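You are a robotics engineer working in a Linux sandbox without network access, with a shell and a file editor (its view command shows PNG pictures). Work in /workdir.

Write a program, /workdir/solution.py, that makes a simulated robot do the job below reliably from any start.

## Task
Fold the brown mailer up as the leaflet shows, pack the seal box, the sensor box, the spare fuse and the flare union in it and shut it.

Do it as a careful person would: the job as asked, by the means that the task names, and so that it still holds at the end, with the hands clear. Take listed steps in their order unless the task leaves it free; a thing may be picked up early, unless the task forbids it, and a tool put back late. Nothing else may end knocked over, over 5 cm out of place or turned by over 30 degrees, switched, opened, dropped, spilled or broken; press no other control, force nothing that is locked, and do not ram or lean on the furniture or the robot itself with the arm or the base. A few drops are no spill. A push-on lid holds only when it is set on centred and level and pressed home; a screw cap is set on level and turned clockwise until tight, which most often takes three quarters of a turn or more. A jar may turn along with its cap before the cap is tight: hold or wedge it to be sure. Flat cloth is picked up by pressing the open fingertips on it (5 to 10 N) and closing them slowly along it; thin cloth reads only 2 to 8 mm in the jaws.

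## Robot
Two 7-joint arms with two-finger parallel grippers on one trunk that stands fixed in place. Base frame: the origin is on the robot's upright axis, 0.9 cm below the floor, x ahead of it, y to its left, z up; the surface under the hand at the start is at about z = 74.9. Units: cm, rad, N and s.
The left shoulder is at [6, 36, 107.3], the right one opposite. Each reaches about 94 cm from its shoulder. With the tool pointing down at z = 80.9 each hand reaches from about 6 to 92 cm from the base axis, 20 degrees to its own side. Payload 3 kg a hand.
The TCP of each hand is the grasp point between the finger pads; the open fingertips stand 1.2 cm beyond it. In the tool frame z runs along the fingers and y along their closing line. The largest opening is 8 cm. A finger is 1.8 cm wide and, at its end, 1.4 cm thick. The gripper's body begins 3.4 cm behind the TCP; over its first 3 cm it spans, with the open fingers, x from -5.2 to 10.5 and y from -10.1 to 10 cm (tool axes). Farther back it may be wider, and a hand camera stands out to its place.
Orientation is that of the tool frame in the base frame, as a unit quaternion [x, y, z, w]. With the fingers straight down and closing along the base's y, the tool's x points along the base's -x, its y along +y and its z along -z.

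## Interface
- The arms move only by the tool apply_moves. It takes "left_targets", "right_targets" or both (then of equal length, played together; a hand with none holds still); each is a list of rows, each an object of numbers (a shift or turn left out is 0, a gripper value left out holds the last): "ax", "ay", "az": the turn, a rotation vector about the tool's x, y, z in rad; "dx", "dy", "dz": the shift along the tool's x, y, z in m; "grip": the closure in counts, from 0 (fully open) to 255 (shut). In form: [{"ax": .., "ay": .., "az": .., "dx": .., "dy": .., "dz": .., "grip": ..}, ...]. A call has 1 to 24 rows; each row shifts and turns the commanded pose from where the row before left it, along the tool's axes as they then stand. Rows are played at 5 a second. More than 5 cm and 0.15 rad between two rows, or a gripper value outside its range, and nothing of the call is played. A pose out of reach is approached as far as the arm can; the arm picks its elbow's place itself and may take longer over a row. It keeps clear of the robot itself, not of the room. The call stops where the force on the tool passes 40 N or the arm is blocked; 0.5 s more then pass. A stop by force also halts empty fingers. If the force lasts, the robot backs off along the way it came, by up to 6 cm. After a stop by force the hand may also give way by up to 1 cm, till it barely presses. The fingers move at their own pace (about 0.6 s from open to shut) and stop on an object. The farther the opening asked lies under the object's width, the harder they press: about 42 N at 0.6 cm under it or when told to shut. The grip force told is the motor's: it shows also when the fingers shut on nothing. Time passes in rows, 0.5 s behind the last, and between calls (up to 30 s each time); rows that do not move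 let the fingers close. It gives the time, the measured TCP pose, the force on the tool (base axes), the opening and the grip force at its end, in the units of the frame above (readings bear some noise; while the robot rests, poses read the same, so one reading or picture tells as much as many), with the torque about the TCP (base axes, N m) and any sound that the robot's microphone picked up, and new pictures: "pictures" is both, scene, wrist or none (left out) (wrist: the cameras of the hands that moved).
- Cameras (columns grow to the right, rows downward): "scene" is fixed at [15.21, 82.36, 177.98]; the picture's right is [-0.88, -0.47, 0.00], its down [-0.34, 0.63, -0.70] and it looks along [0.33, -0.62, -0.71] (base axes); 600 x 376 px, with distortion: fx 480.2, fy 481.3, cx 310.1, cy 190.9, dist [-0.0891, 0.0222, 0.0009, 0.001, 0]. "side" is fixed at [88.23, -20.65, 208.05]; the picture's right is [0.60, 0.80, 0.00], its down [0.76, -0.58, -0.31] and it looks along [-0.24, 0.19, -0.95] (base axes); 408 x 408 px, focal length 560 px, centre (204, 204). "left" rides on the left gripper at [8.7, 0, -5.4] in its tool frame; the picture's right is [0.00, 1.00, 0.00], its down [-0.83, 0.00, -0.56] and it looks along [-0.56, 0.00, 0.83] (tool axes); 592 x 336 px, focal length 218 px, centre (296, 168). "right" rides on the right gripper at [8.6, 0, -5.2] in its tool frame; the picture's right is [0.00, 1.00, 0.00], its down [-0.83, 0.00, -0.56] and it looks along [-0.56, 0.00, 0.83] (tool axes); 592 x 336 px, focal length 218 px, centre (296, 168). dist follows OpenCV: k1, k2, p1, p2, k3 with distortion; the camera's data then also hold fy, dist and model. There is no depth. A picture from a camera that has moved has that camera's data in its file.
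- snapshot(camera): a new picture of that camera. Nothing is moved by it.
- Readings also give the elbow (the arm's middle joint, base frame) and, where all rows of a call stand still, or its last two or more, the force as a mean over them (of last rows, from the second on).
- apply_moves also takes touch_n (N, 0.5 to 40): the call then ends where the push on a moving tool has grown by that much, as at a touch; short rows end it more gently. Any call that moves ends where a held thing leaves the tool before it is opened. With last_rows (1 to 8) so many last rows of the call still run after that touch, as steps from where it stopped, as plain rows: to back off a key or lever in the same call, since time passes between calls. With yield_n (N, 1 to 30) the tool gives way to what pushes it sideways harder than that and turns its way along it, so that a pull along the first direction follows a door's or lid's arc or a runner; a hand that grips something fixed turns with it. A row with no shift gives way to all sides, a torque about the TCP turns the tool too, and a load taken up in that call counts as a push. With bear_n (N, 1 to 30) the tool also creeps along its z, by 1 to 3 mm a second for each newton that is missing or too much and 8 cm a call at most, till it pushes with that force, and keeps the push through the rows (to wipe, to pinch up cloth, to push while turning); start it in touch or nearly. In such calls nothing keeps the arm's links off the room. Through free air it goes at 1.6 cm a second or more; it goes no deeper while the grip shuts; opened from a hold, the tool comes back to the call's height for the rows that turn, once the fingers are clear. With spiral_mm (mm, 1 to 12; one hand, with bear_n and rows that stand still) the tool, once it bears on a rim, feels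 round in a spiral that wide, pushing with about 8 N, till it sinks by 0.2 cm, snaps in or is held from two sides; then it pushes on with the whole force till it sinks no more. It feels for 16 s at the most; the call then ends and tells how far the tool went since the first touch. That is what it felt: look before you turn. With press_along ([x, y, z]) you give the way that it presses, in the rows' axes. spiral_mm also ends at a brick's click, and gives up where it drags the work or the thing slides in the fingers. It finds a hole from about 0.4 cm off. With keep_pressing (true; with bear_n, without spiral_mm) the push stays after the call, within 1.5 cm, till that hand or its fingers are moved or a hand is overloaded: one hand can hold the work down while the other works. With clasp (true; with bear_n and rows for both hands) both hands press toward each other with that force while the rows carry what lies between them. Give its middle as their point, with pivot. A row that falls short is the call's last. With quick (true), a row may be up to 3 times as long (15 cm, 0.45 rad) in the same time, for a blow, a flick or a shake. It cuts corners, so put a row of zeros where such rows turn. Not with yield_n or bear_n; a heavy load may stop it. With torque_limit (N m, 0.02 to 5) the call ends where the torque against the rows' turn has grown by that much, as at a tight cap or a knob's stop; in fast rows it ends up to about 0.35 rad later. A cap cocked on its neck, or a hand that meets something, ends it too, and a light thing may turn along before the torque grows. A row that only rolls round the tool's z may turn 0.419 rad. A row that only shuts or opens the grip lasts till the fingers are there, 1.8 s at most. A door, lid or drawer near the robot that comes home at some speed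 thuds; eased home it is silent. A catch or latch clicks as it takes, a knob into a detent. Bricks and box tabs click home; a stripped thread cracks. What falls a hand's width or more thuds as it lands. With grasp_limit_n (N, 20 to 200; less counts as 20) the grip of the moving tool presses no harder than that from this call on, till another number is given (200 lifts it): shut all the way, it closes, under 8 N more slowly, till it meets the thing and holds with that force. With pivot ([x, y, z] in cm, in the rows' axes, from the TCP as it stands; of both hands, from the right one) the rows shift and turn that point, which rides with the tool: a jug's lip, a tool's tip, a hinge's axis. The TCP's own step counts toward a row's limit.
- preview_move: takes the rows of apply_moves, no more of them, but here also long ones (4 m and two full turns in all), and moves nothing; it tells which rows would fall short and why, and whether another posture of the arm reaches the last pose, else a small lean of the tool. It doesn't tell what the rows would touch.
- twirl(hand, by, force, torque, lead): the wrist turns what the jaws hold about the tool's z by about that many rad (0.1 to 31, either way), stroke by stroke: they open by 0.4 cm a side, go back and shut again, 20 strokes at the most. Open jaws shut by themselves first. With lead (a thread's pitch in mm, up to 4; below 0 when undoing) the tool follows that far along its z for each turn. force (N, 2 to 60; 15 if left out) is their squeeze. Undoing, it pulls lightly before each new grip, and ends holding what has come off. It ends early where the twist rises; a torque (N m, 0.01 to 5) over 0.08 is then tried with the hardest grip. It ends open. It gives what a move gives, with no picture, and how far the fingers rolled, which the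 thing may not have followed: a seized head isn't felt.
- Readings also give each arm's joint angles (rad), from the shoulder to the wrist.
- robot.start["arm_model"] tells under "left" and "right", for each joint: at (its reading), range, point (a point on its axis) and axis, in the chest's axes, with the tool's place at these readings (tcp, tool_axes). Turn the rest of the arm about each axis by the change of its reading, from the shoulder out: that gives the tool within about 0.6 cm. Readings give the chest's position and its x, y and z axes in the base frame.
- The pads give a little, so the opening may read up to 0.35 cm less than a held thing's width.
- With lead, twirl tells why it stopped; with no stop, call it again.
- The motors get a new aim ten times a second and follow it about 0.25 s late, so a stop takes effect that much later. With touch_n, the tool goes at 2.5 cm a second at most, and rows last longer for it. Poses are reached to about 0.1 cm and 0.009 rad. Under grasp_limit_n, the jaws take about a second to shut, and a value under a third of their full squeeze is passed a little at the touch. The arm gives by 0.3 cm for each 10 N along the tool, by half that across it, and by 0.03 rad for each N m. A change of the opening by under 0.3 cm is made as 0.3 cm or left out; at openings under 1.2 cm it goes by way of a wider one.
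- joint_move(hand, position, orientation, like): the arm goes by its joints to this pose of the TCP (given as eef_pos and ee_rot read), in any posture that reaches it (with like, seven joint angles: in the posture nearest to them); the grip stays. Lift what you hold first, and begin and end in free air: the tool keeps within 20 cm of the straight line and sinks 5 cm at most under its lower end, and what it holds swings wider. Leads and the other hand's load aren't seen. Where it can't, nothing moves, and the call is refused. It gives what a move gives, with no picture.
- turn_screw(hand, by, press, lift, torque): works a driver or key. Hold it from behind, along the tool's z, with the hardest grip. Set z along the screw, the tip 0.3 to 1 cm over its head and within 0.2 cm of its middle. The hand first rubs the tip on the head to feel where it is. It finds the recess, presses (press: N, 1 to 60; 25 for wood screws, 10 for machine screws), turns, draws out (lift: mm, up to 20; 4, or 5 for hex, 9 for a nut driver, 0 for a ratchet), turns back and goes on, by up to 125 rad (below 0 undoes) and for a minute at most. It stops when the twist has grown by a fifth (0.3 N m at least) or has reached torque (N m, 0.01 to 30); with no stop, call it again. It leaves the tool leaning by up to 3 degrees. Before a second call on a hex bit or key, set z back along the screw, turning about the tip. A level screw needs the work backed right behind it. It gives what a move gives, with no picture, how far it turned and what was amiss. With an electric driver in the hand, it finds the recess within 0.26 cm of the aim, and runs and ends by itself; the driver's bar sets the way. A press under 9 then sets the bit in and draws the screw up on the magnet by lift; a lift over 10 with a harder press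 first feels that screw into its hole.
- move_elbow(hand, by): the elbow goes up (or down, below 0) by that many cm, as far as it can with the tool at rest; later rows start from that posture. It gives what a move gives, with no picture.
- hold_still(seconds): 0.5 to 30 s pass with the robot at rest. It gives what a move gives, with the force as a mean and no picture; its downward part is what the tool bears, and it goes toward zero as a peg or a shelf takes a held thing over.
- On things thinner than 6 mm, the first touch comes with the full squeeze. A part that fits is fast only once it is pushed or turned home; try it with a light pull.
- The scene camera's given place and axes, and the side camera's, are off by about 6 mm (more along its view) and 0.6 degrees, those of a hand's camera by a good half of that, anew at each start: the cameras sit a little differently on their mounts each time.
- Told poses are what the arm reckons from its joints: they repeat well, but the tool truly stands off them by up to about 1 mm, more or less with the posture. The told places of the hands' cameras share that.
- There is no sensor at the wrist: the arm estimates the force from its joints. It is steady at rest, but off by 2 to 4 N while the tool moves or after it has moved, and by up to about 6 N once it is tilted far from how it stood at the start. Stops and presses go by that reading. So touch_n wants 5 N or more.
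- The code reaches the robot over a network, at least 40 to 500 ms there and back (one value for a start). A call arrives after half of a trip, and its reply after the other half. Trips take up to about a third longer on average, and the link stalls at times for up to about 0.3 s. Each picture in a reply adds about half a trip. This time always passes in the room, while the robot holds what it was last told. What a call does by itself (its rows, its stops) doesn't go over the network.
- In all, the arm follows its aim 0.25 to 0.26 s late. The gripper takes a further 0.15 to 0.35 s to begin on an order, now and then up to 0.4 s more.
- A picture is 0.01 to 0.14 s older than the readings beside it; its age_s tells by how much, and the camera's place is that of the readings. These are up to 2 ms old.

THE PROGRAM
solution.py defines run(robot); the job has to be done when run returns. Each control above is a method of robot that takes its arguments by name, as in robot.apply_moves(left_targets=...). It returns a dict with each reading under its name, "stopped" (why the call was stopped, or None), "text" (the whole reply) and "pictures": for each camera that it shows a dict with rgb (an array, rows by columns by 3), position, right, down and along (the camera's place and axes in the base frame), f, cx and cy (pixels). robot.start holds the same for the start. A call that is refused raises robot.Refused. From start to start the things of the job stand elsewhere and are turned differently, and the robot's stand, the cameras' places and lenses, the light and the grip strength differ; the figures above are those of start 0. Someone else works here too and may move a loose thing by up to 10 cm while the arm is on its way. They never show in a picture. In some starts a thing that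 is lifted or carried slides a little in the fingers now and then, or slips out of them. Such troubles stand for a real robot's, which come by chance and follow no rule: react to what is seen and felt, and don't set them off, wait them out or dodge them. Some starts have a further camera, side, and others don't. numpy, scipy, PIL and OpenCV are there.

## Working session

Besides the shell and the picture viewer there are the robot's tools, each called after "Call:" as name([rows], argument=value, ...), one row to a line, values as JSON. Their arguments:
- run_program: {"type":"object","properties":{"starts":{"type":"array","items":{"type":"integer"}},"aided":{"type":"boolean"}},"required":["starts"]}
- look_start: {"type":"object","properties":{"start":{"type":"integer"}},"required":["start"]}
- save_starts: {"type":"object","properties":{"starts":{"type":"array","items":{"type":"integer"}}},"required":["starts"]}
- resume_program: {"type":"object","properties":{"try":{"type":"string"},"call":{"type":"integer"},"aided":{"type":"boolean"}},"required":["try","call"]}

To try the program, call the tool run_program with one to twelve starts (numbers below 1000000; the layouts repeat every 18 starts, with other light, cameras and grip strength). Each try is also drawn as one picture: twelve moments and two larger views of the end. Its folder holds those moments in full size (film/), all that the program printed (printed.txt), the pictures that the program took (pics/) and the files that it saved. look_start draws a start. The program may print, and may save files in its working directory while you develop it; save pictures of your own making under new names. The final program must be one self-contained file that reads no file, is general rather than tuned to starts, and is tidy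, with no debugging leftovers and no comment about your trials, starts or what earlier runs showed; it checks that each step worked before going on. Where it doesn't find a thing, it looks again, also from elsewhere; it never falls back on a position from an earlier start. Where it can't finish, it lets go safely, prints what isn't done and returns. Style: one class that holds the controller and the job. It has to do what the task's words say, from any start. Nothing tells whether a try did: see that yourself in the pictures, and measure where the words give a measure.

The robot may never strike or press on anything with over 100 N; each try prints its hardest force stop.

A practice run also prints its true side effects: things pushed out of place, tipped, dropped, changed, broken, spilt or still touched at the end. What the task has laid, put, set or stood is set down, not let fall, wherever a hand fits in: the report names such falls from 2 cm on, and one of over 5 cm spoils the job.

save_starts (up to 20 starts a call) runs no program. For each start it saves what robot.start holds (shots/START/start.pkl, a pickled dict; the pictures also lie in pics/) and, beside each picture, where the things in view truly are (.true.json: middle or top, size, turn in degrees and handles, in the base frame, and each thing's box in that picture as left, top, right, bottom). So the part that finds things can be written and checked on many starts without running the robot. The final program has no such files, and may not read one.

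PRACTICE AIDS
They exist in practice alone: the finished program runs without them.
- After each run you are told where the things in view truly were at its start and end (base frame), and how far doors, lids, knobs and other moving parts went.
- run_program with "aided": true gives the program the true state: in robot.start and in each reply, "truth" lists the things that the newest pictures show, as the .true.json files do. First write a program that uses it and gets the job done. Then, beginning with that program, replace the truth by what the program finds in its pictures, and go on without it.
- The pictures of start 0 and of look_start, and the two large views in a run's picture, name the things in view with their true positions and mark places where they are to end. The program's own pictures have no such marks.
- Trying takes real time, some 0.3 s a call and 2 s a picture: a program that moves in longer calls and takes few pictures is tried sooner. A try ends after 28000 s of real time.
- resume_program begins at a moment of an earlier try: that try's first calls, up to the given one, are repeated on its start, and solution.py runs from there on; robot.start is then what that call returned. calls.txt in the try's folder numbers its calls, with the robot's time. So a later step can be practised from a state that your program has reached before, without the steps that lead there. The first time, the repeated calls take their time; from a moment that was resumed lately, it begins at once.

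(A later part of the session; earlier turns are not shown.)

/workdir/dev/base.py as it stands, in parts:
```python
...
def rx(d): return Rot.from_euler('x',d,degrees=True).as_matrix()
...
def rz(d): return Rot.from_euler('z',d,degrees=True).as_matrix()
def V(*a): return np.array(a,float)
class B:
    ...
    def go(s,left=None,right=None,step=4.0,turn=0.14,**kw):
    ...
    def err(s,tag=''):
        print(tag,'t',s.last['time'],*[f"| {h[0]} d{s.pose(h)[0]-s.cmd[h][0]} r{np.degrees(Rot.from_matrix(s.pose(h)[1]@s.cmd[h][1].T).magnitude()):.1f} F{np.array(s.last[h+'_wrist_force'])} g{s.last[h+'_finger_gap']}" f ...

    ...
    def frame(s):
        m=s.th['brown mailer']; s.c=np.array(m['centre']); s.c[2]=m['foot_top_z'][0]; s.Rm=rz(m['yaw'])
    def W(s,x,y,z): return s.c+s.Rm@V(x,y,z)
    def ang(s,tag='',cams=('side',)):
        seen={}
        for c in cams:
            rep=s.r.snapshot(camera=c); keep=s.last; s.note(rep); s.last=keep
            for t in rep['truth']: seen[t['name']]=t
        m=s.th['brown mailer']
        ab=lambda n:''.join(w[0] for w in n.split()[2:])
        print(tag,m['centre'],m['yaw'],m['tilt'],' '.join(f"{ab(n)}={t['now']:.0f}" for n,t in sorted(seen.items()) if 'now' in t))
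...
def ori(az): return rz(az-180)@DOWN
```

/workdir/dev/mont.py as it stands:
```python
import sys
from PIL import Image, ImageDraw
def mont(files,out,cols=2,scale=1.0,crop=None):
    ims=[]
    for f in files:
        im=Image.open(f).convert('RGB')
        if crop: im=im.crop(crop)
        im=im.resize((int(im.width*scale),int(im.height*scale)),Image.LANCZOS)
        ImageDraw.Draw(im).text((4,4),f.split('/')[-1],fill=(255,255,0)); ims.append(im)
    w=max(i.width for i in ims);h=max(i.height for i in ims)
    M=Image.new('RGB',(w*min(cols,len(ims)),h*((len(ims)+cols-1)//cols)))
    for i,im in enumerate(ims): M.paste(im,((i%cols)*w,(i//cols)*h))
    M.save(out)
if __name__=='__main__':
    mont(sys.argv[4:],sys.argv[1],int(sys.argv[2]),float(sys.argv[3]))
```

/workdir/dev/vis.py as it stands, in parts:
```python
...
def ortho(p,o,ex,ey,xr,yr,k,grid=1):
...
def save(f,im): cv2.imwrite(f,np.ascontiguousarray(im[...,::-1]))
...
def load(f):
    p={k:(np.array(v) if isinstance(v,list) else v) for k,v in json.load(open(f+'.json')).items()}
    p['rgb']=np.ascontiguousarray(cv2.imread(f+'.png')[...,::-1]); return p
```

View /workdir/v/a.png

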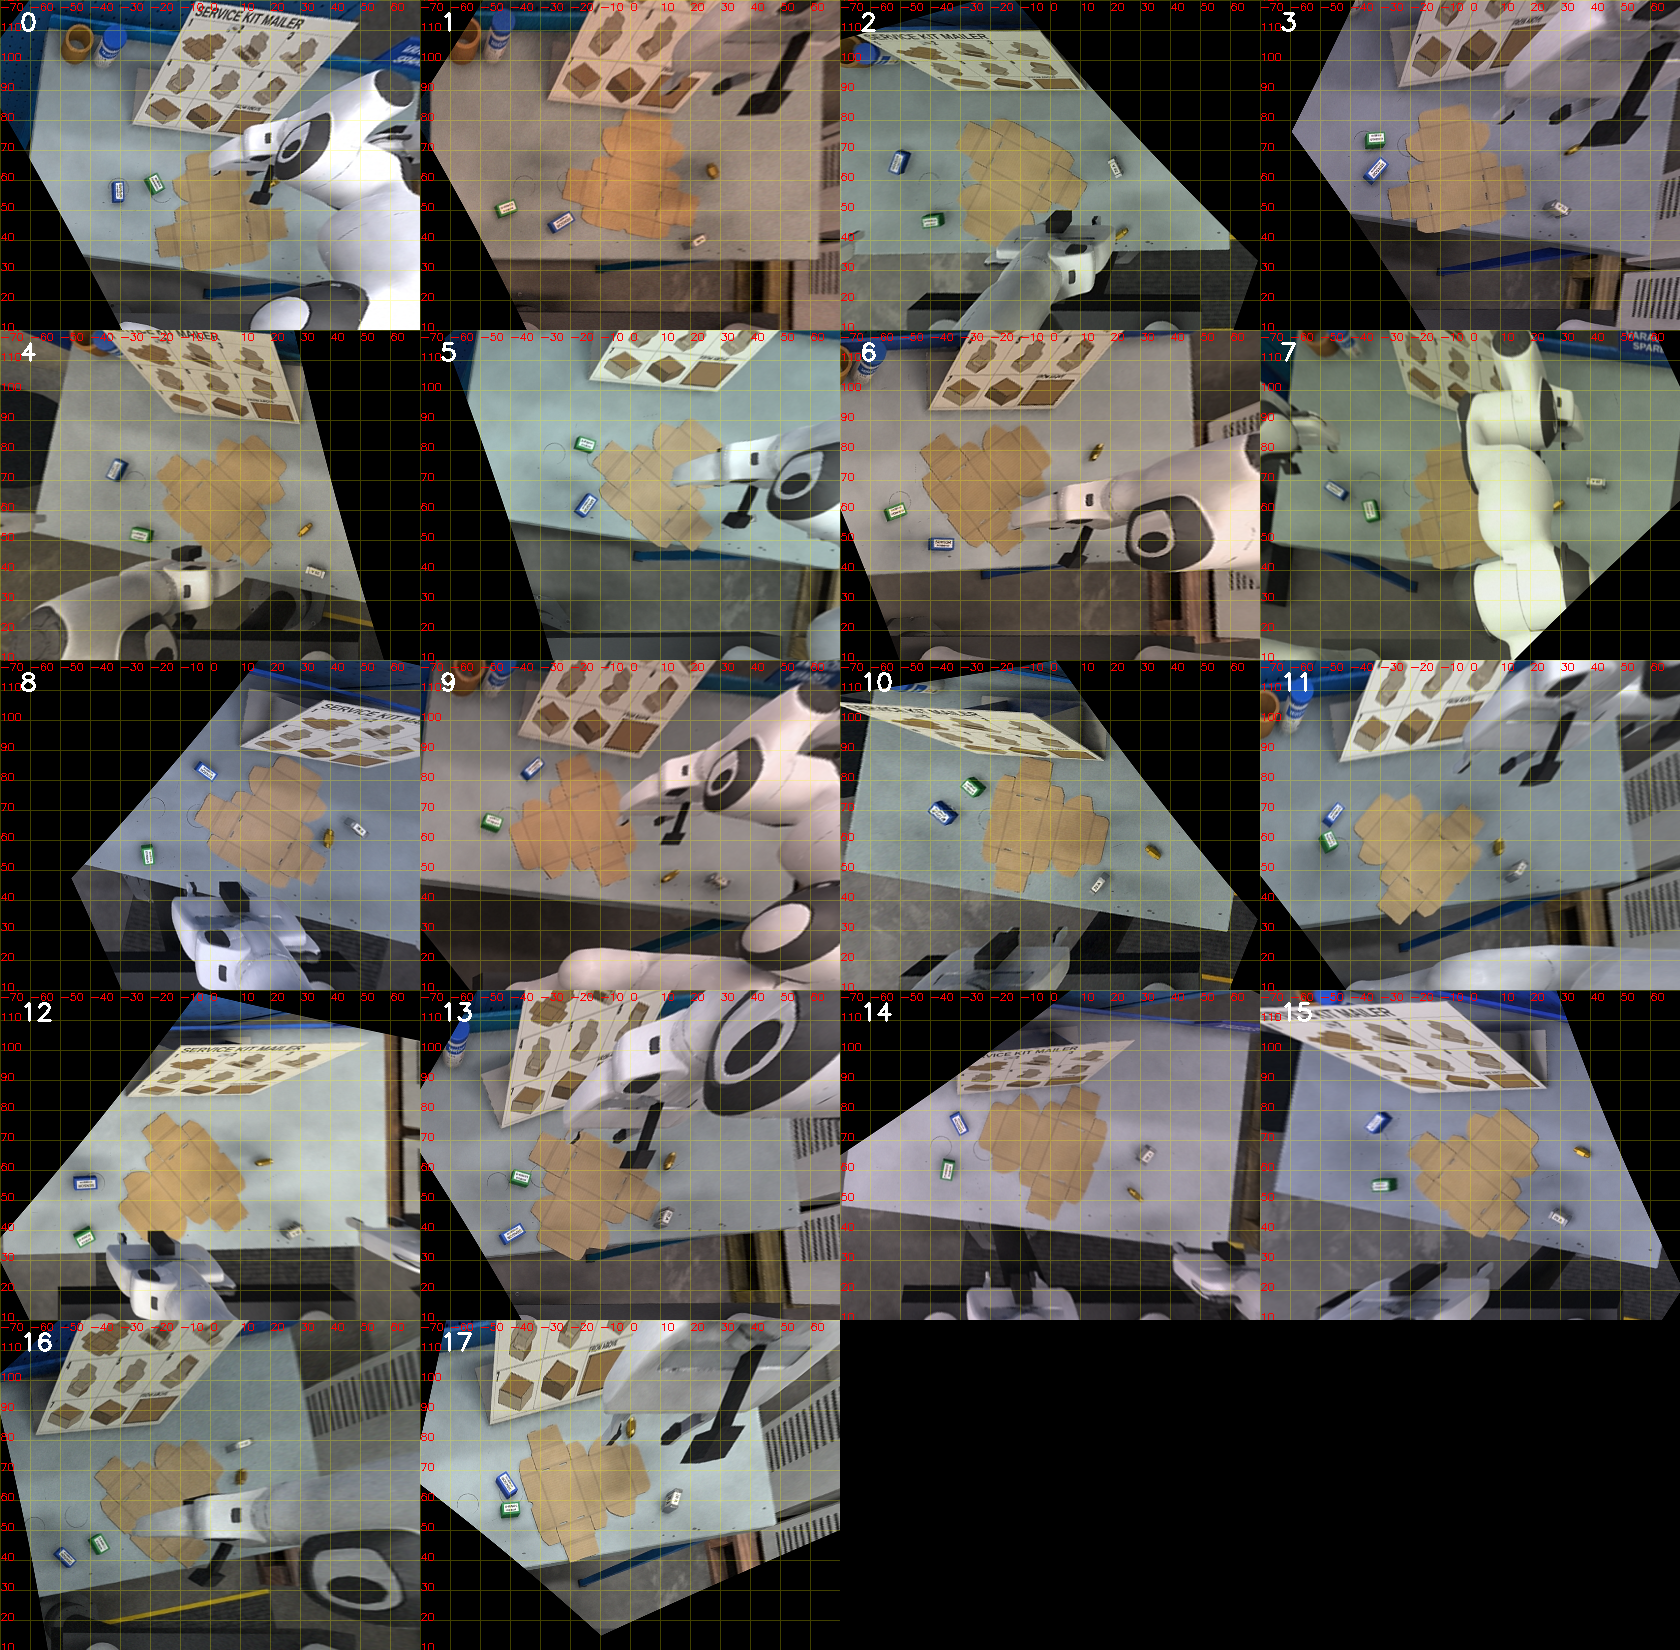

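```bash
cd /workdir && ls -la . dev runs && cat dev/base.py && cat dev/vis.py
```

```text
.:
total 44
drwxr-xr-x  8 agent agent 4096 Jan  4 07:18 .
drwxr-xr-x 22 root  root  4096 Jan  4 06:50 ..
drwxr-xr-x  2 agent agent 4096 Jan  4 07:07 dev
drwxr-xr-x  2 agent agent 4096 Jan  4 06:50 pics
drwxr-xr-x 17 agent agent 4096 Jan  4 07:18 runs
drwxr-xr-x 20 agent agent 4096 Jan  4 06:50 shots
-rw-r--r--  1 agent agent 6355 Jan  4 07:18 solution.py
drwxr-xr-x  3 agent agent 4096 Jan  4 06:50 start0
drwxr-xr-x  2 agent agent 4096 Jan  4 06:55 v

dev:
total 32
drwxr-xr-x 2 agent agent 4096 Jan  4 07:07 .
drwxr-xr-x 8 agent agent 4096 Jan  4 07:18 ..
-rw-r--r-- 1 agent agent 4189 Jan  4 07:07 base.py
-rw-r--r-- 1 agent agent 1044 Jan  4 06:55 e1.py
-rw-r--r-- 1 agent agent 2166 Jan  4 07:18 e2.py
-rw-r--r-- 1 agent agent  681 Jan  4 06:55 mont.py
-rw-r--r-- 1 agent agent 1754 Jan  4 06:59 vis.py

runs:
total 68
drwxr-xr-x 17 agent agent 4096 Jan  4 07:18 .
drwxr-xr-x  8 agent agent 4096 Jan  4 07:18 ..
drwxr-xr-x  4 agent agent 4096 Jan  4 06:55 002_start0
drwxr-xr-x  4 agent agent 4096 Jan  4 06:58 003_start0
drwxr-xr-x  4 agent agent 4096 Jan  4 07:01 004_start3
drwxr-xr-x  4 agent agent 4096 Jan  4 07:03 005_start3
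drwxr-xr-x  4 agent agent 4096 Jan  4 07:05 006_start3
drwxr-xr-x  4 agent agent 4096 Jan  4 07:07 007_start3
drwxr-xr-x  4 agent agent 4096 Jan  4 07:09 008_start3
drwxr-xr-x  4 agent agent 4096 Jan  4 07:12 009_start3
drwxr-xr-x  4 agent agent 4096 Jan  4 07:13 010_start3
drwxr-xr-x  4 agent agent 4096 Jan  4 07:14 011_start3
drwxr-xr-x  4 agent agent 4096 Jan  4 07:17 012_start3
drwxr-xr-x  4 agent agent 4096 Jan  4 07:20 013_start21
drwxr-xr-x  4 agent agent 4096 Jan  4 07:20 013_start39
drwxr-xr-x  4 agent agent 4096 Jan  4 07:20 013_start57
drwxr-xr-x  4 agent agent 4096 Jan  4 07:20 013_start7
import numpy as np, pickle, json
from scipy.spatial.transform import Rotation as Rot
np.set_printoptions(precision=2, suppress=True, linewidth=200)
DOWN = np.array([[-1.,0,0],[0,1,0],[0,0,-1]])
def rx(d): return Rot.from_euler('x',d,degrees=True).as_matrix()
def ry(d): return Rot.from_euler('y',d,degrees=True).as_matrix()
def rz(d): return Rot.from_euler('z',d,degrees=True).as_matrix()
def V(*a): return np.array(a,float)
class B:
    def __init__(s, robot):
        s.r=robot; s.last=robot.start; s.log=[]; s.th={}
        s.cmd={h:s.pose(h) for h in ('left','right')}
        s.note(robot.start)
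    def note(s,rep):
        s.last=rep
        s.log.append({k:v for k,v in rep.items() if k!='arm_model'})
        tr=rep.get('truth')
        if tr:
            for t in (tr['things'] if isinstance(tr,dict) and 'things' in tr else tr):
                t=dict(t); t['t']=rep.get('time'); s.th[t['name']]=t
    def pose(s,h):
        return np.array(s.last[h+'_eef_pos'],float), Rot.from_quat(s.last[h+'_ee_rot']).as_matrix()
    def rows(s,h,ways,ns):
        p,R=s.cmd[h]; out=[]
        for w,n in zip(ways,ns):
            q,Q=w[0],w[1]
            if q is None: q=p
            if Q is None: Q=R
            rv=Rot.from_matrix(R.T@Q).as_rotvec()/n; d=(np.array(q,float)-p)/n
            for i in range(n):
                l=R.T@d/100
                row=dict(dx=l[0],dy=l[1],dz=l[2],ax=rv[0],ay=rv[1],az=rv[2])
                row={k:float(v) for k,v in row.items()}
                if len(w)>2 and w[2] is not None: row['grip']=float(np.clip(255*(1-w[2]/8),0,255))
                p=p+d; R=R@Rot.from_rotvec(rv).as_matrix()
                out.append((row,(p,R)))
        return out
    def go(s,left=None,right=None,step=4.0,turn=0.14,**kw):
        W={h:w for h,w in (('left',left),('right',right)) if w is not None}
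        W={h:([w] if isinstance(w,tuple) else w) for h,w in W.items()}
        ns=[]; cur=dict(s.cmd)
        for i in range(len(next(iter(W.values())))):
            n=1
            for h,w in W.items():
                p,R=cur[h]; q,Q=w[i][:2]
                q=p if q is None else np.array(q,float); Q=R if Q is None else Q
                n=max(n,int(np.ceil(np.linalg.norm(q-p)/step-1e-6)),int(np.ceil(Rot.from_matrix(R.T@Q).magnitude()/turn-1e-6)))
                cur[h]=(q,Q)
            ns.append(n)
        rows={h:s.rows(h,w,ns) for h,w in W.items()}
        N=sum(ns); pics=kw.pop('pictures',None)
        for a in range(0,N,24):
            args={h+'_targets':[r[0] for r in rr[a:a+24]] for h,rr in rows.items()}
            if pics and a+24>=N: args['pictures']=pics
            rep=s.r.apply_moves(**args,**kw); s.note(rep)
            for h,rr in rows.items(): s.cmd[h]=rr[min(a+24,N)-1][1]
            if rep['stopped']:
                print('STOP',rep['stopped'])
                for h in rows: s.cmd[h]=s.pose(h)
                if 'touch_n' not in kw: raise SystemError('stopped')
                break
        return rep
    def snap(s,c):
        rep=s.r.snapshot(camera=c)
        keep=s.last; s.note(rep)
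        if 'left_eef_pos' not in rep: s.last=keep
        return rep['pictures'][c]
    def err(s,tag=''):
        print(tag,'t',s.last['time'],*[f"| {h[0]} d{s.pose(h)[0]-s.cmd[h][0]} r{np.degrees(Rot.from_matrix(s.pose(h)[1]@s.cmd[h][1].T).magnitude()):.1f} F{np.array(s.last[h+'_wrist_force'])} g{s.last[h+'_finger_gap']}" for h in ('left','right')])

    def save(s):
        pickle.dump(s.log,open('log.pkl','wb'))
    def frame(s):
        m=s.th['brown mailer']; s.c=np.array(m['centre']); s.c[2]=m['foot_top_z'][0]; s.Rm=rz(m['yaw'])
    def W(s,x,y,z): return s.c+s.Rm@V(x,y,z)
    def ang(s,tag='',cams=('side',)):
        seen={}
        for c in cams:
            rep=s.r.snapshot(camera=c); keep=s.last; s.note(rep); s.last=keep
            for t in rep['truth']: seen[t['name']]=t
        m=s.th['brown mailer']
        ab=lambda n:''.join(w[0] for w in n.split()[2:])
        print(tag,m['centre'],m['yaw'],m['tilt'],' '.join(f"{ab(n)}={t['now']:.0f}" for n,t in sorted(seen.items()) if 'now' in t))
    def sync(s,*hs):
        for h in hs or ('left','right'): s.cmd[h]=s.pose(h)
def ori(az): return rz(az-180)@DOWN
import numpy as np, cv2, pickle
from scipy.spatial.transform import Rotation as Rot
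def project(p,X):
    d=np.asarray(X,float)-p['position']; z=d@p['along']; x=d@p['right']/z; y=d@p['down']/z
    if 'dist' in p:
        k1,k2,p1,p2,k3=p['dist']; r=x*x+y*y; k=1+k1*r+k2*r*r+k3*r**3
        x,y=x*k+2*p1*x*y+p2*(r+2*x*x), y*k+p1*(r+2*y*y)+2*p2*x*y
    u=p['cx']+p['f']*x-0.5; v=p['cy']+p.get('fy',p['f'])*y-0.5
    return np.stack([np.where(z>0,u,-1e3),np.where(z>0,v,-1e3)],-1)
def ortho(p,o,ex,ey,xr,yr,k,grid=1):
    xs=np.arange(xr[0],xr[1],1/k); ys=np.arange(yr[1],yr[0],-1/k)
    X=o+xs[None,:,None]*ex+ys[:,None,None]*ey
    uv=project(p,X).astype(np.float32)
    im=cv2.remap(p['rgb'],uv[...,0],uv[...,1],cv2.INTER_CUBIC)
    if grid:
        ov=im.copy()
        for x in range(int(np.ceil(xr[0])),int(xr[1])+1,grid):
            c=int(round((x-xr[0])*k)); cv2.line(ov,(c,0),(c,im.shape[0]),(255,255,0),1)
        for y in range(int(np.ceil(yr[0])),int(yr[1])+1,grid):
            r=int(round((yr[1]-y)*k)); cv2.line(ov,(0,r),(im.shape[1],r),(255,255,0),1)
        im=cv2.addWeighted(im,.75,ov,.25,0)
        for x in range(int(np.ceil(xr[0])),int(xr[1])+1,grid):
            cv2.putText(im,str(x),(int((x-xr[0])*k),10),0,.35,(255,0,0),1)
        for y in range(int(np.ceil(yr[0])),int(yr[1])+1,grid):
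            cv2.putText(im,str(y),(0,int((yr[1]-y)*k)),0,.35,(255,0,0),1)
    return im
def pose(r,h): return np.array(r[h+'_eef_pos']),Rot.from_quat(r[h+'_ee_rot']).as_matrix()
def save(f,im): cv2.imwrite(f,np.ascontiguousarray(im[...,::-1]))
import json
def load(f):
    p={k:(np.array(v) if isinstance(v,list) else v) for k,v in json.load(open(f+'.json')).items()}
    p['rgb']=np.ascontiguousarray(cv2.imread(f+'.png')[...,::-1]); return p
```

View /workdir/start0/pics/000_scene.png

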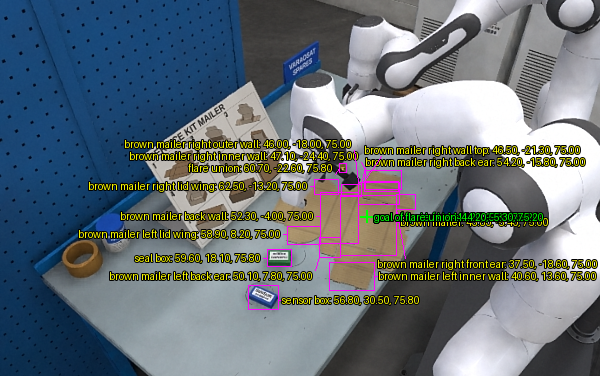

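View /workdir/start0/pics/000_side.png

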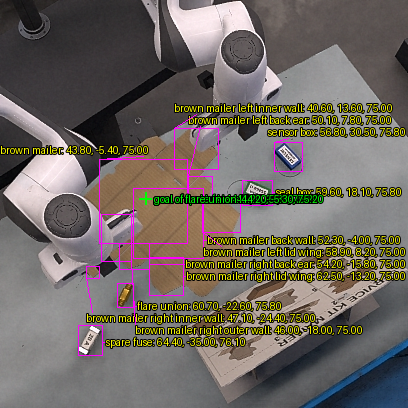

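```bash
cd /workdir && python3 -c "
import json,glob,numpy as np
for s in range(18):
    th={}
    for f in glob.glob(f'shots/{s}/pics/*.true.json'):
        d=json.load(open(f)); d=d['things'] if isinstance(d,dict) else d
        for t in d: th[t['name']]=t
    m=th['brown mailer']
    print(s,m['centre'],m['yaw'],[(n[:6],th[n]['centre'][:2],th[n].get('yaw')) for n in ('seal box','sensor box','spare fuse','flare union') if n in th],[n for n in th if not n.startswith('brown') and n not in ('seal box','sensor box','spare fuse','flare union') and 'goal' not in n])
print(json.dumps(th['brown mailer'])); print(json.dumps(th['brown mailer lid'])); print(json.dumps(th['spare fuse']))
"; cat dev/e2.py; ls v
```

```text
0 [43.8, -5.4, 75.0] -80.0 [('seal b', [59.6, 18.1], 28.0), ('sensor', [56.8, 30.5], -178.0), ('spare ', [64.4, -35.0], -64.0), ('flare ', [60.7, -22.6], 119.0)] []
1 [54.2, 0.3, 73.7] -102.0 [('seal b', [49.9, 41.9], -70.0), ('sensor', [45.8, 23.8], 123.0), ('spare ', [39.8, -20.0], -58.0), ('flare ', [62.8, -25.7], 22.0)] []
2 [65.0, 10.3, 74.9] 62.0 [('seal b', [47.2, 38.8], -83.0), ('sensor', [66.3, 49.9], -21.0), ('spare ', [65.0, -21.3], 27.0), ('flare ', [42.9, -22.8], -54.0)] []
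3 [54.8, 4.7, 74.9] -79.0 [('seal b', [71.0, 32.1], 94.0), ('sensor', [61.3, 31.8], 139.0), ('spare ', [48.9, -26.6], 58.0), ('flare ', [68.4, -32.4], 119.0)] []
4 [59.9, -0.9, 75.0] -132.0 [('seal b', [51.6, 22.5], -101.0), ('sensor', [72.9, 31.1], 154.0), ('spare ', [40.5, -35.4], 73.0), ('flare ', [53.9, -31.5], 133.0)] []
5 [63.0, -6.2, 74.3] -131.0 [('seal b', [79.9, 16.4], -108.0), ('sensor', [60.1, 16.1], 144.0), ('spare ', [54.9, -34.6], -84.0), ('flare ', [70.9, -35.7], -146.0)] []
6 [63.6, 25.7, 74.5] -142.0 [('seal b', [57.7, 51.8], 110.0), ('sensor', [47.0, 36.7], -92.0), ('spare ', [54.6, -5.7], -119.0), ('flare ', [77.0, -14.2], 153.0)] []
7 [53.3, 0.7, 73.7] -75.0 [('seal b', [58.1, 32.6], 14.0), ('sensor', [65.0, 44.1], -124.0), ('spare ', [67.1, -41.2], 86.0), ('flare ', [59.8, -28.4], -56.0)] []
8 [60.7, -16.4, 74.8] -119.0 [('seal b', [56.3, 20.6], 7.0), ('sensor', [83.3, 1.9], 54.0), ('spare ', [65.1, -46.8], -132.0), ('flare ', [61.5, -38.0], 167.0)] []
9 [68.0, 12.4, 74.0] 21.0 [('seal b', [66.1, 47.1], 71.0), ('sensor', [84.4, 33.5], -47.0), ('spare ', [47.1, -28.7], -118.0), ('flare ', [48.7, -13.0], 124.0)] []
10 [65.9, 8.9, 73.7] 167.0 [('seal b', [78.6, 24.4], 48.0), ('sensor', [70.1, 34.4], 50.0), ('spare ', [46.7, -17.0], -38.0), ('flare ', [56.6, -34.6], -128.0)] []
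11 [52.0, 13.7, 74.0] -40.0 [('seal b', [58.4, 48.4], 26.0), ('sensor', [67.2, 46.8], 143.0), ('spare ', [49.3, -13.8], -30.0), ('flare ', [57.3, -8.0], 7.0)] []
12 [59.4, 4.0, 73.4] 39.0 [('seal b', [38.7, 41.5], -63.0), ('sensor', [56.6, 41.2], 92.0), ('spare ', [40.3, -27.5], 116.0), ('flare ', [62.9, -18.4], 102.0)] []
13 [58.5, 11.3, 73.8] 62.0 [('seal b', [57.6, 36.4], -107.0), ('sensor', [39.4, 39.3], 120.0), ('spare ', [44.2, -9.9], 155.0), ('flare ', [62.7, -12.3], -22.0)] []
14 [67.0, -4.6, 75.1] -21.0 [('seal b', [61.7, 34.0], -10.0), ('sensor', [76.8, 30.2], 28.0), ('spare ', [66.8, -31.6], -37.0), ('flare ', [53.6, -28.2], 49.0)] []
15 [55.8, 0.1, 73.3] -130.0 [('seal b', [56.6, 26.6], 92.0), ('sensor', [76.9, 28.4], 139.0), ('spare ', [46.3, -31.1], -119.0), ('flare ', [67.2, -38.1], -117.0)] []
16 [57.0, 19.2, 73.7] -134.0 [('seal b', [46.0, 37.6], -149.0), ('sensor', [41.5, 49.0], 46.0), ('spare ', [79.2, -9.0], 109.0), ('flare ', [68.9, -9.9], 175.0)] []
17 [60.6, 22.9, 74.2] -161.0 [('seal b', [54.7, 40.6], -85.0), ('sensor', [62.7, 41.8], 33.0), ('spare ', [57.2, -11.4], 165.0), ('flare ', [80.9, 1.7], -177.0)] []
{"name": "brown mailer", "centre": [60.6, 22.9, 74.2], "size": [19.6, 11.3, 0.3], "yaw": -161.0, "tilt": 0, "foot_top_z": [74.1, 74.4], "box": [200, 116, 294, 209]}
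{"name": "brown mailer lid", "centre": [66.0, 6.7, 74.2], "moves": "turns", "axis": [-0.95, -0.32, 0.0], "pivot": [64.2, 12.0, 74.2], "now": -0.0, "shut_open": [90.0, 0.0], "box": [129, 149, 222, 222]}
{"name": "spare fuse", "centre": [57.2, -11.4, 75.3], "size": [6.2, 2.4, 2.4], "yaw": 165.0, "tilt": 0, "foot_top_z": [74.1, 76.5], "box": [49, 139, 83, 174]}
def run(robot):
    b=B(robot); b.frame()
    try: job(b)
    except SystemError: pass
    finally: b.save()
def job(b):
    def F(tag): print(tag,'F',b.Rm.T@np.array(b.last['right_wrist_force']),end=' ')
    def A(tag):
        d={}
        for c in ('right','left','side'):
            rep=b.r.snapshot(camera=c); b.log.append(rep)
            d.update({t['name'][19:]:t['now'] for t in rep['truth'] if t['name'][13:] in ('right outer wall','right wall top','right inner wall')})
            m=[t for t in rep['truth'] if t['name']=='brown mailer']
            if len(d)==3: break
        print(tag,[d.get(k) for k in ('outer wall','wall top','inner wall')]); return d
    RL=b.Rm@ori(180)
    T2=b.Rm@ry(2)@ori(-90)
    def tcp2(x,z,R=T2):
        sgn=np.sign((b.Rm.T@R)[0,1])
        return b.W(x,0,z)-R@V(0,4*sgn,1.2)
    def arc2(a,r,t=2):
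        R=b.Rm@ry(t)@ori(-90)
        return (tcp2(9.85+r*np.cos(np.radians(a)),0.12+r*np.sin(np.radians(a)),R),R)
    b.go(left=(b.W(-8.5,0,6),RL,8),right=(tcp2(23,5),T2,8))
    b.go(left=(b.W(-8.5,0,1.8),RL,8),right=(tcp2(23,.8),T2,8),step=2); 
    b.go(left=(b.W(-8.5,0,0.95),RL,8),step=.2); pass
    b.go(right=(tcp2(23,0.12),T2),step=.3)
    def arc(a,r): return (tcp2(16.07+r*np.cos(np.radians(a)),0.1+r*np.sin(np.radians(a))),T2)
    b.go(right=arc(0,5.25),step=.3); F('push')
    b.go(right=[arc(a,5.25) for a in range(4,45,4)]+[arc(45,7),arc(20,7)]); A('first')
    b.go(right=arc(0,6.5),step=.5)
    b.go(right=arc(0,5.2),step=.3); F('push')
    b.go(right=[arc(a,5.15) for a in range(4,61,4)]+[arc(a,5.0) for a in range(65,106,5)]); F('up'); A(105)
    b.go(right=[arc(80,5.5),arc(60,6),arc(40,7),arc(40,9)]); A('rel')
    R=b.Rm@ori(0)
    def arc3(a,r): return (b.W(16.2+r*np.cos(np.radians(a)),0,0.4+r*np.sin(np.radians(a)))-R@V(-.9,0,1.2),R,3)
    b.go(right=[arc3(60,10)]); b.go(right=[arc3(30,8),arc3(35,5.5)],step=1)
    a0=40
    for a1,wait in ((160,0),(160,15),(178,0)):
        b.go(right=[arc3(a,5.3) for a in range(a0,a1+1,6)]+[arc3(a1,5.3)])
        if wait: b.r.hold_still(seconds=wait)
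        F('up'); A(a1)
        a0=55
        b.go(right=[arc3(a,5) for a in range(a1,a0-1,-15)]); A('rel')
a.png
all_scene0.png
all_scene1.png
all_side0.png
all_side1.png
b.png
c.png
s0_left.png
s0_right.png
s0_scene.png
s0_side.png
```

```bash
cd /workdir && ls runs/002_start0/pics && python3 dev/mont.py v/m.png 2 1 runs/002_start0/pics/00[4678]_right.png
```

```text
000_left.json
000_left.png
000_right.json
000_right.png
000_scene.json
000_scene.png
000_side.json
000_side.png
001_left.json
001_left.png
001_right.json
001_right.png
001_scene.json
001_scene.png
002_right.json
002_right.png
003_right.json
003_right.png
004_right.json
004_right.png
006_right.json
006_right.png
007_right.json
007_right.png
008_right.json
008_right.png
010_left.json
010_left.png
010_right.json
010_right.png
010_scene.json
010_scene.png
011_left.json
011_left.png
011_right.json
011_right.png
011_scene.json
011_scene.png
012_left.json
012_left.png
012_right.json
012_right.png
012_scene.json
012_scene.png
013_side.json
013_side.png
```

View /workdir/v/m.png

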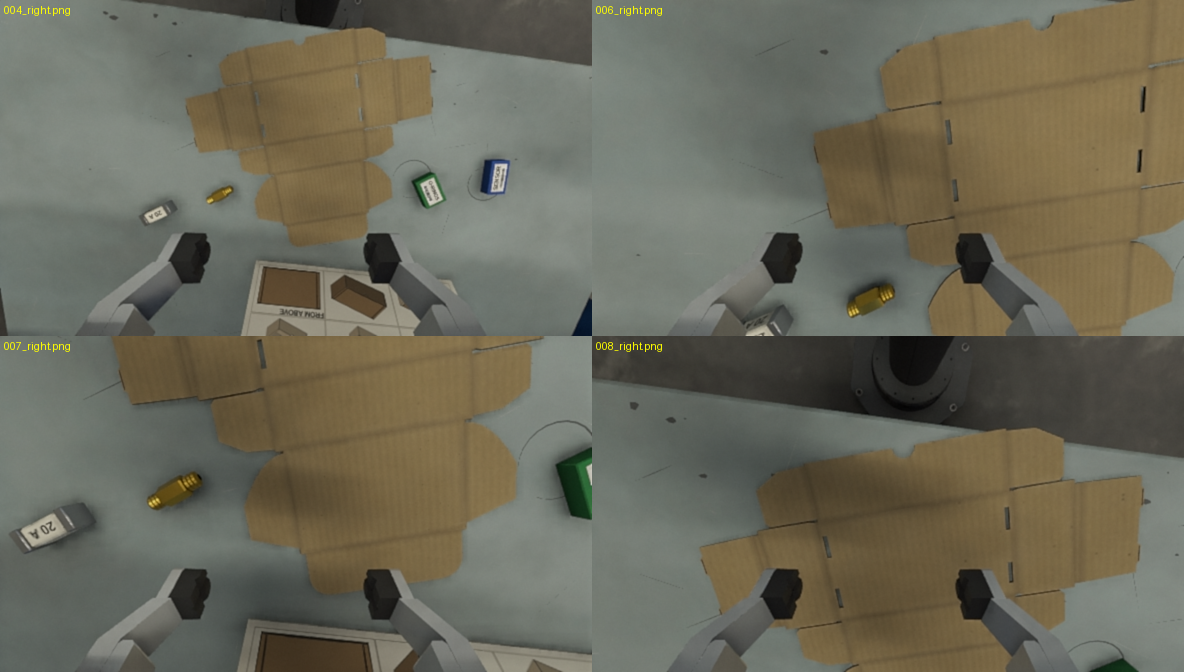

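```bash
cd /workdir && cat > /tmp/o.py <<'E'
import sys; sys.path.insert(0,'dev')
from vis import *
ims=[]
for c in ('scene','side'):
    p=load(f'shots/3/pics/000_{c}')
    ims.append(ortho(p,np.array([0,0,74.8]),np.array([0,-1.,0]),np.array([1.,0,0]),(-60,60),(20,110),5,10))
save('v/m.png',np.hstack(ims))
E
python3 /tmp/o.py; python3 -c "
import pickle
s=pickle.load(open('/workdir/shots/3/start.pkl','rb'))
print(s['arm_model']['right']); print(s['text'][:1500])"
```

```text
{'at': [0.22689, -0.08133, 0.08849, 2.26544, 0.00908, 0.95696, 0.31154], 'range': [[-2.86234, 2.86234], [-1.72788, 1.72788], [-2.86234, 2.86234], [0.10472, 3.03687], [-2.86234, 2.86234], [-0.57596, 3.12414], [-3.64774, 2.07694]], 'point': [[6.0, -36.0, 0.0], [6.0, -36.0, 0.0], [3.5, -36.58, 31.5], [11.32, -34.02, 32.16], [45.71, -22.93, 16.79], [45.71, -22.93, 16.79], [54.1, -20.24, 6.1]], 'axis': [[0.0, 0.0, 1.0], [-0.2249, 0.9744, 0.0], [-0.0792, -0.0183, 0.9967], [-0.3099, 0.9508, -0.0072], [0.7786, 0.2494, -0.5759], [-0.3049, 0.9524, 0.0003], [0.0001, 0.0003, -1.0]], 'slides': [False, False, False, False, False, False, False], 'tcp': [54.1, -20.24, -3.9], 'tool_axes': [[-1.0, 0.0017, -0.0001], [0.0017, 1.0, 0.0003], [0.0001, 0.0003, -1.0]]}
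time: 0.0
left_eef_pos: [49.69, 20.84, 104.26]
left_ee_rot: [0.002, 1.0, 0.0, 0.0]
left_wrist_force: [0.0, 0.0, 0.0]
left_ft_torque: [0.0, 0.0, 0.0]
left_finger_gap: 8.0
left_grip_force: 0.1
left_joint angles: [0.222, -0.222, 0.108, 2.395, 0.028, 0.969, 0.309]
left_elbow: [6.78, 34.91, 139.91]
right_eef_pos: [54.11, -20.24, 103.39]
right_ee_rot: [0.001, 1.0, 0.0, 0.0]
right_wrist_force: [0.0, 0.0, 0.0]
right_ft_torque: [0.0, 0.0, 0.0]
right_finger_gap: 8.0
right_grip_force: 0.1
right_joint angles: [0.227, -0.082, 0.089, 2.265, 0.009, 0.956, 0.311]
right_elbow: [11.3, -34.02, 139.51]
chest position: [-0.01, -0.0, 107.29]
chest axes: [[1.0, -0.0005, 0.0], [0.0005, 1.0, 0.0], [0.0, 0.0, 1.0]]
```

View /workdir/v/m.png

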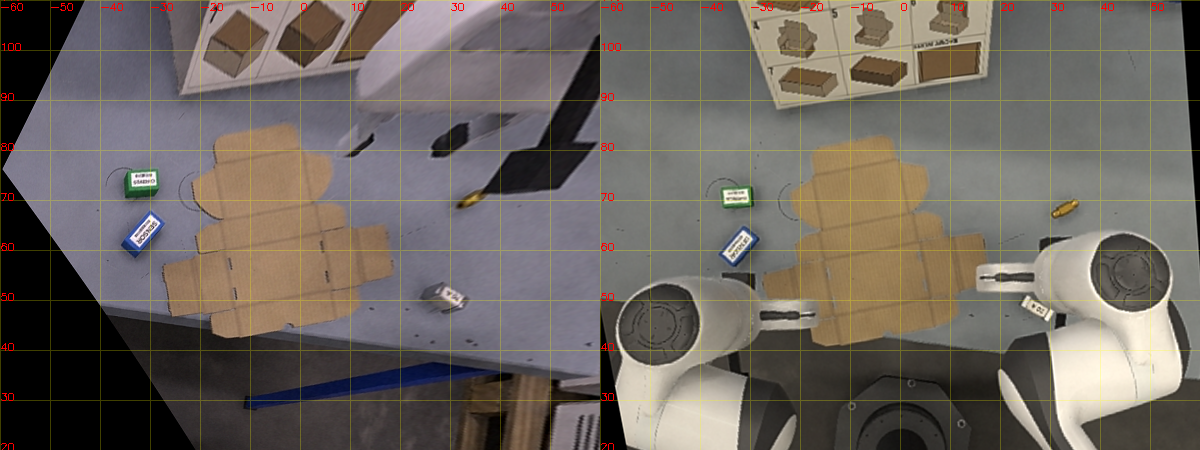

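```bash
cd /workdir && cat > dev/e3.py <<'E'
def run(robot):
    b=B(robot); b.frame()
    try: job(b)
    except SystemError: pass
    finally: b.save()
def drag(b,c1,yaw1,z=1.3,step=1.5,px=19):
    c0=b.c.copy(); y0=b.th['brown mailer']['yaw']
    def P(t,sx,z):
        R=rz(y0+(yaw1-y0)*t); c=c0+(V(*c1,c0[2])-c0)*t
        return (c+R@V(px*sx,0,z),R@ori(-90),0.5)
    b.go(left=P(0,-1,6),right=P(0,1,6))
    b.go(left=P(0,-1,1.8),right=P(0,1,1.8),step=2)
    b.go(left=P(0,-1,z),right=P(0,1,z),step=.2); b.err('pressed')
    ts=np.linspace(0,1,9)[1:]
    for part in (ts[:4],ts[4:]):
        b.go(left=[P(t,-1,z) for t in part],right=[P(t,1,z) for t in part],step=step); b.err('dragged')
    b.go(left=P(1,-1,6),right=P(1,1,6))
    b.ang('after'); b.frame()
def job(b):
    drag(b,(55,0),-110,z=1.3)
    drag(b,(55,4),-80,z=1.15)
    drag(b,(49.1,-1),-97.4,z=1.0)
    RL=b.Rm@rx(-10)@ori(-90)
    b.go(left=(b.W(-10,3.5,6),RL,8),right=(b.W(7,-10.5,6),b.Rm@ori(-90),0.5))
    b.go(left=(b.W(-10,3.5,2),RL,8),step=2)
    b.go(left=(b.W(-10,3.5,1.05),RL,8),step=.3); b.err('hold')
    for z in (1.0,0,-1,-2):
        b.go(right=(b.W(7,-10.5+(0.5 if z<-1.5 else 0),z),None),step=.5); b.err(z); b.ang(z,('side','right'))
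    b.go(right=(b.W(7,-10.5,6),None)); b.ang('rel',('side','right'))
E
cat dev/base.py dev/e3.py > solution.py
```

```text
(no output)
```

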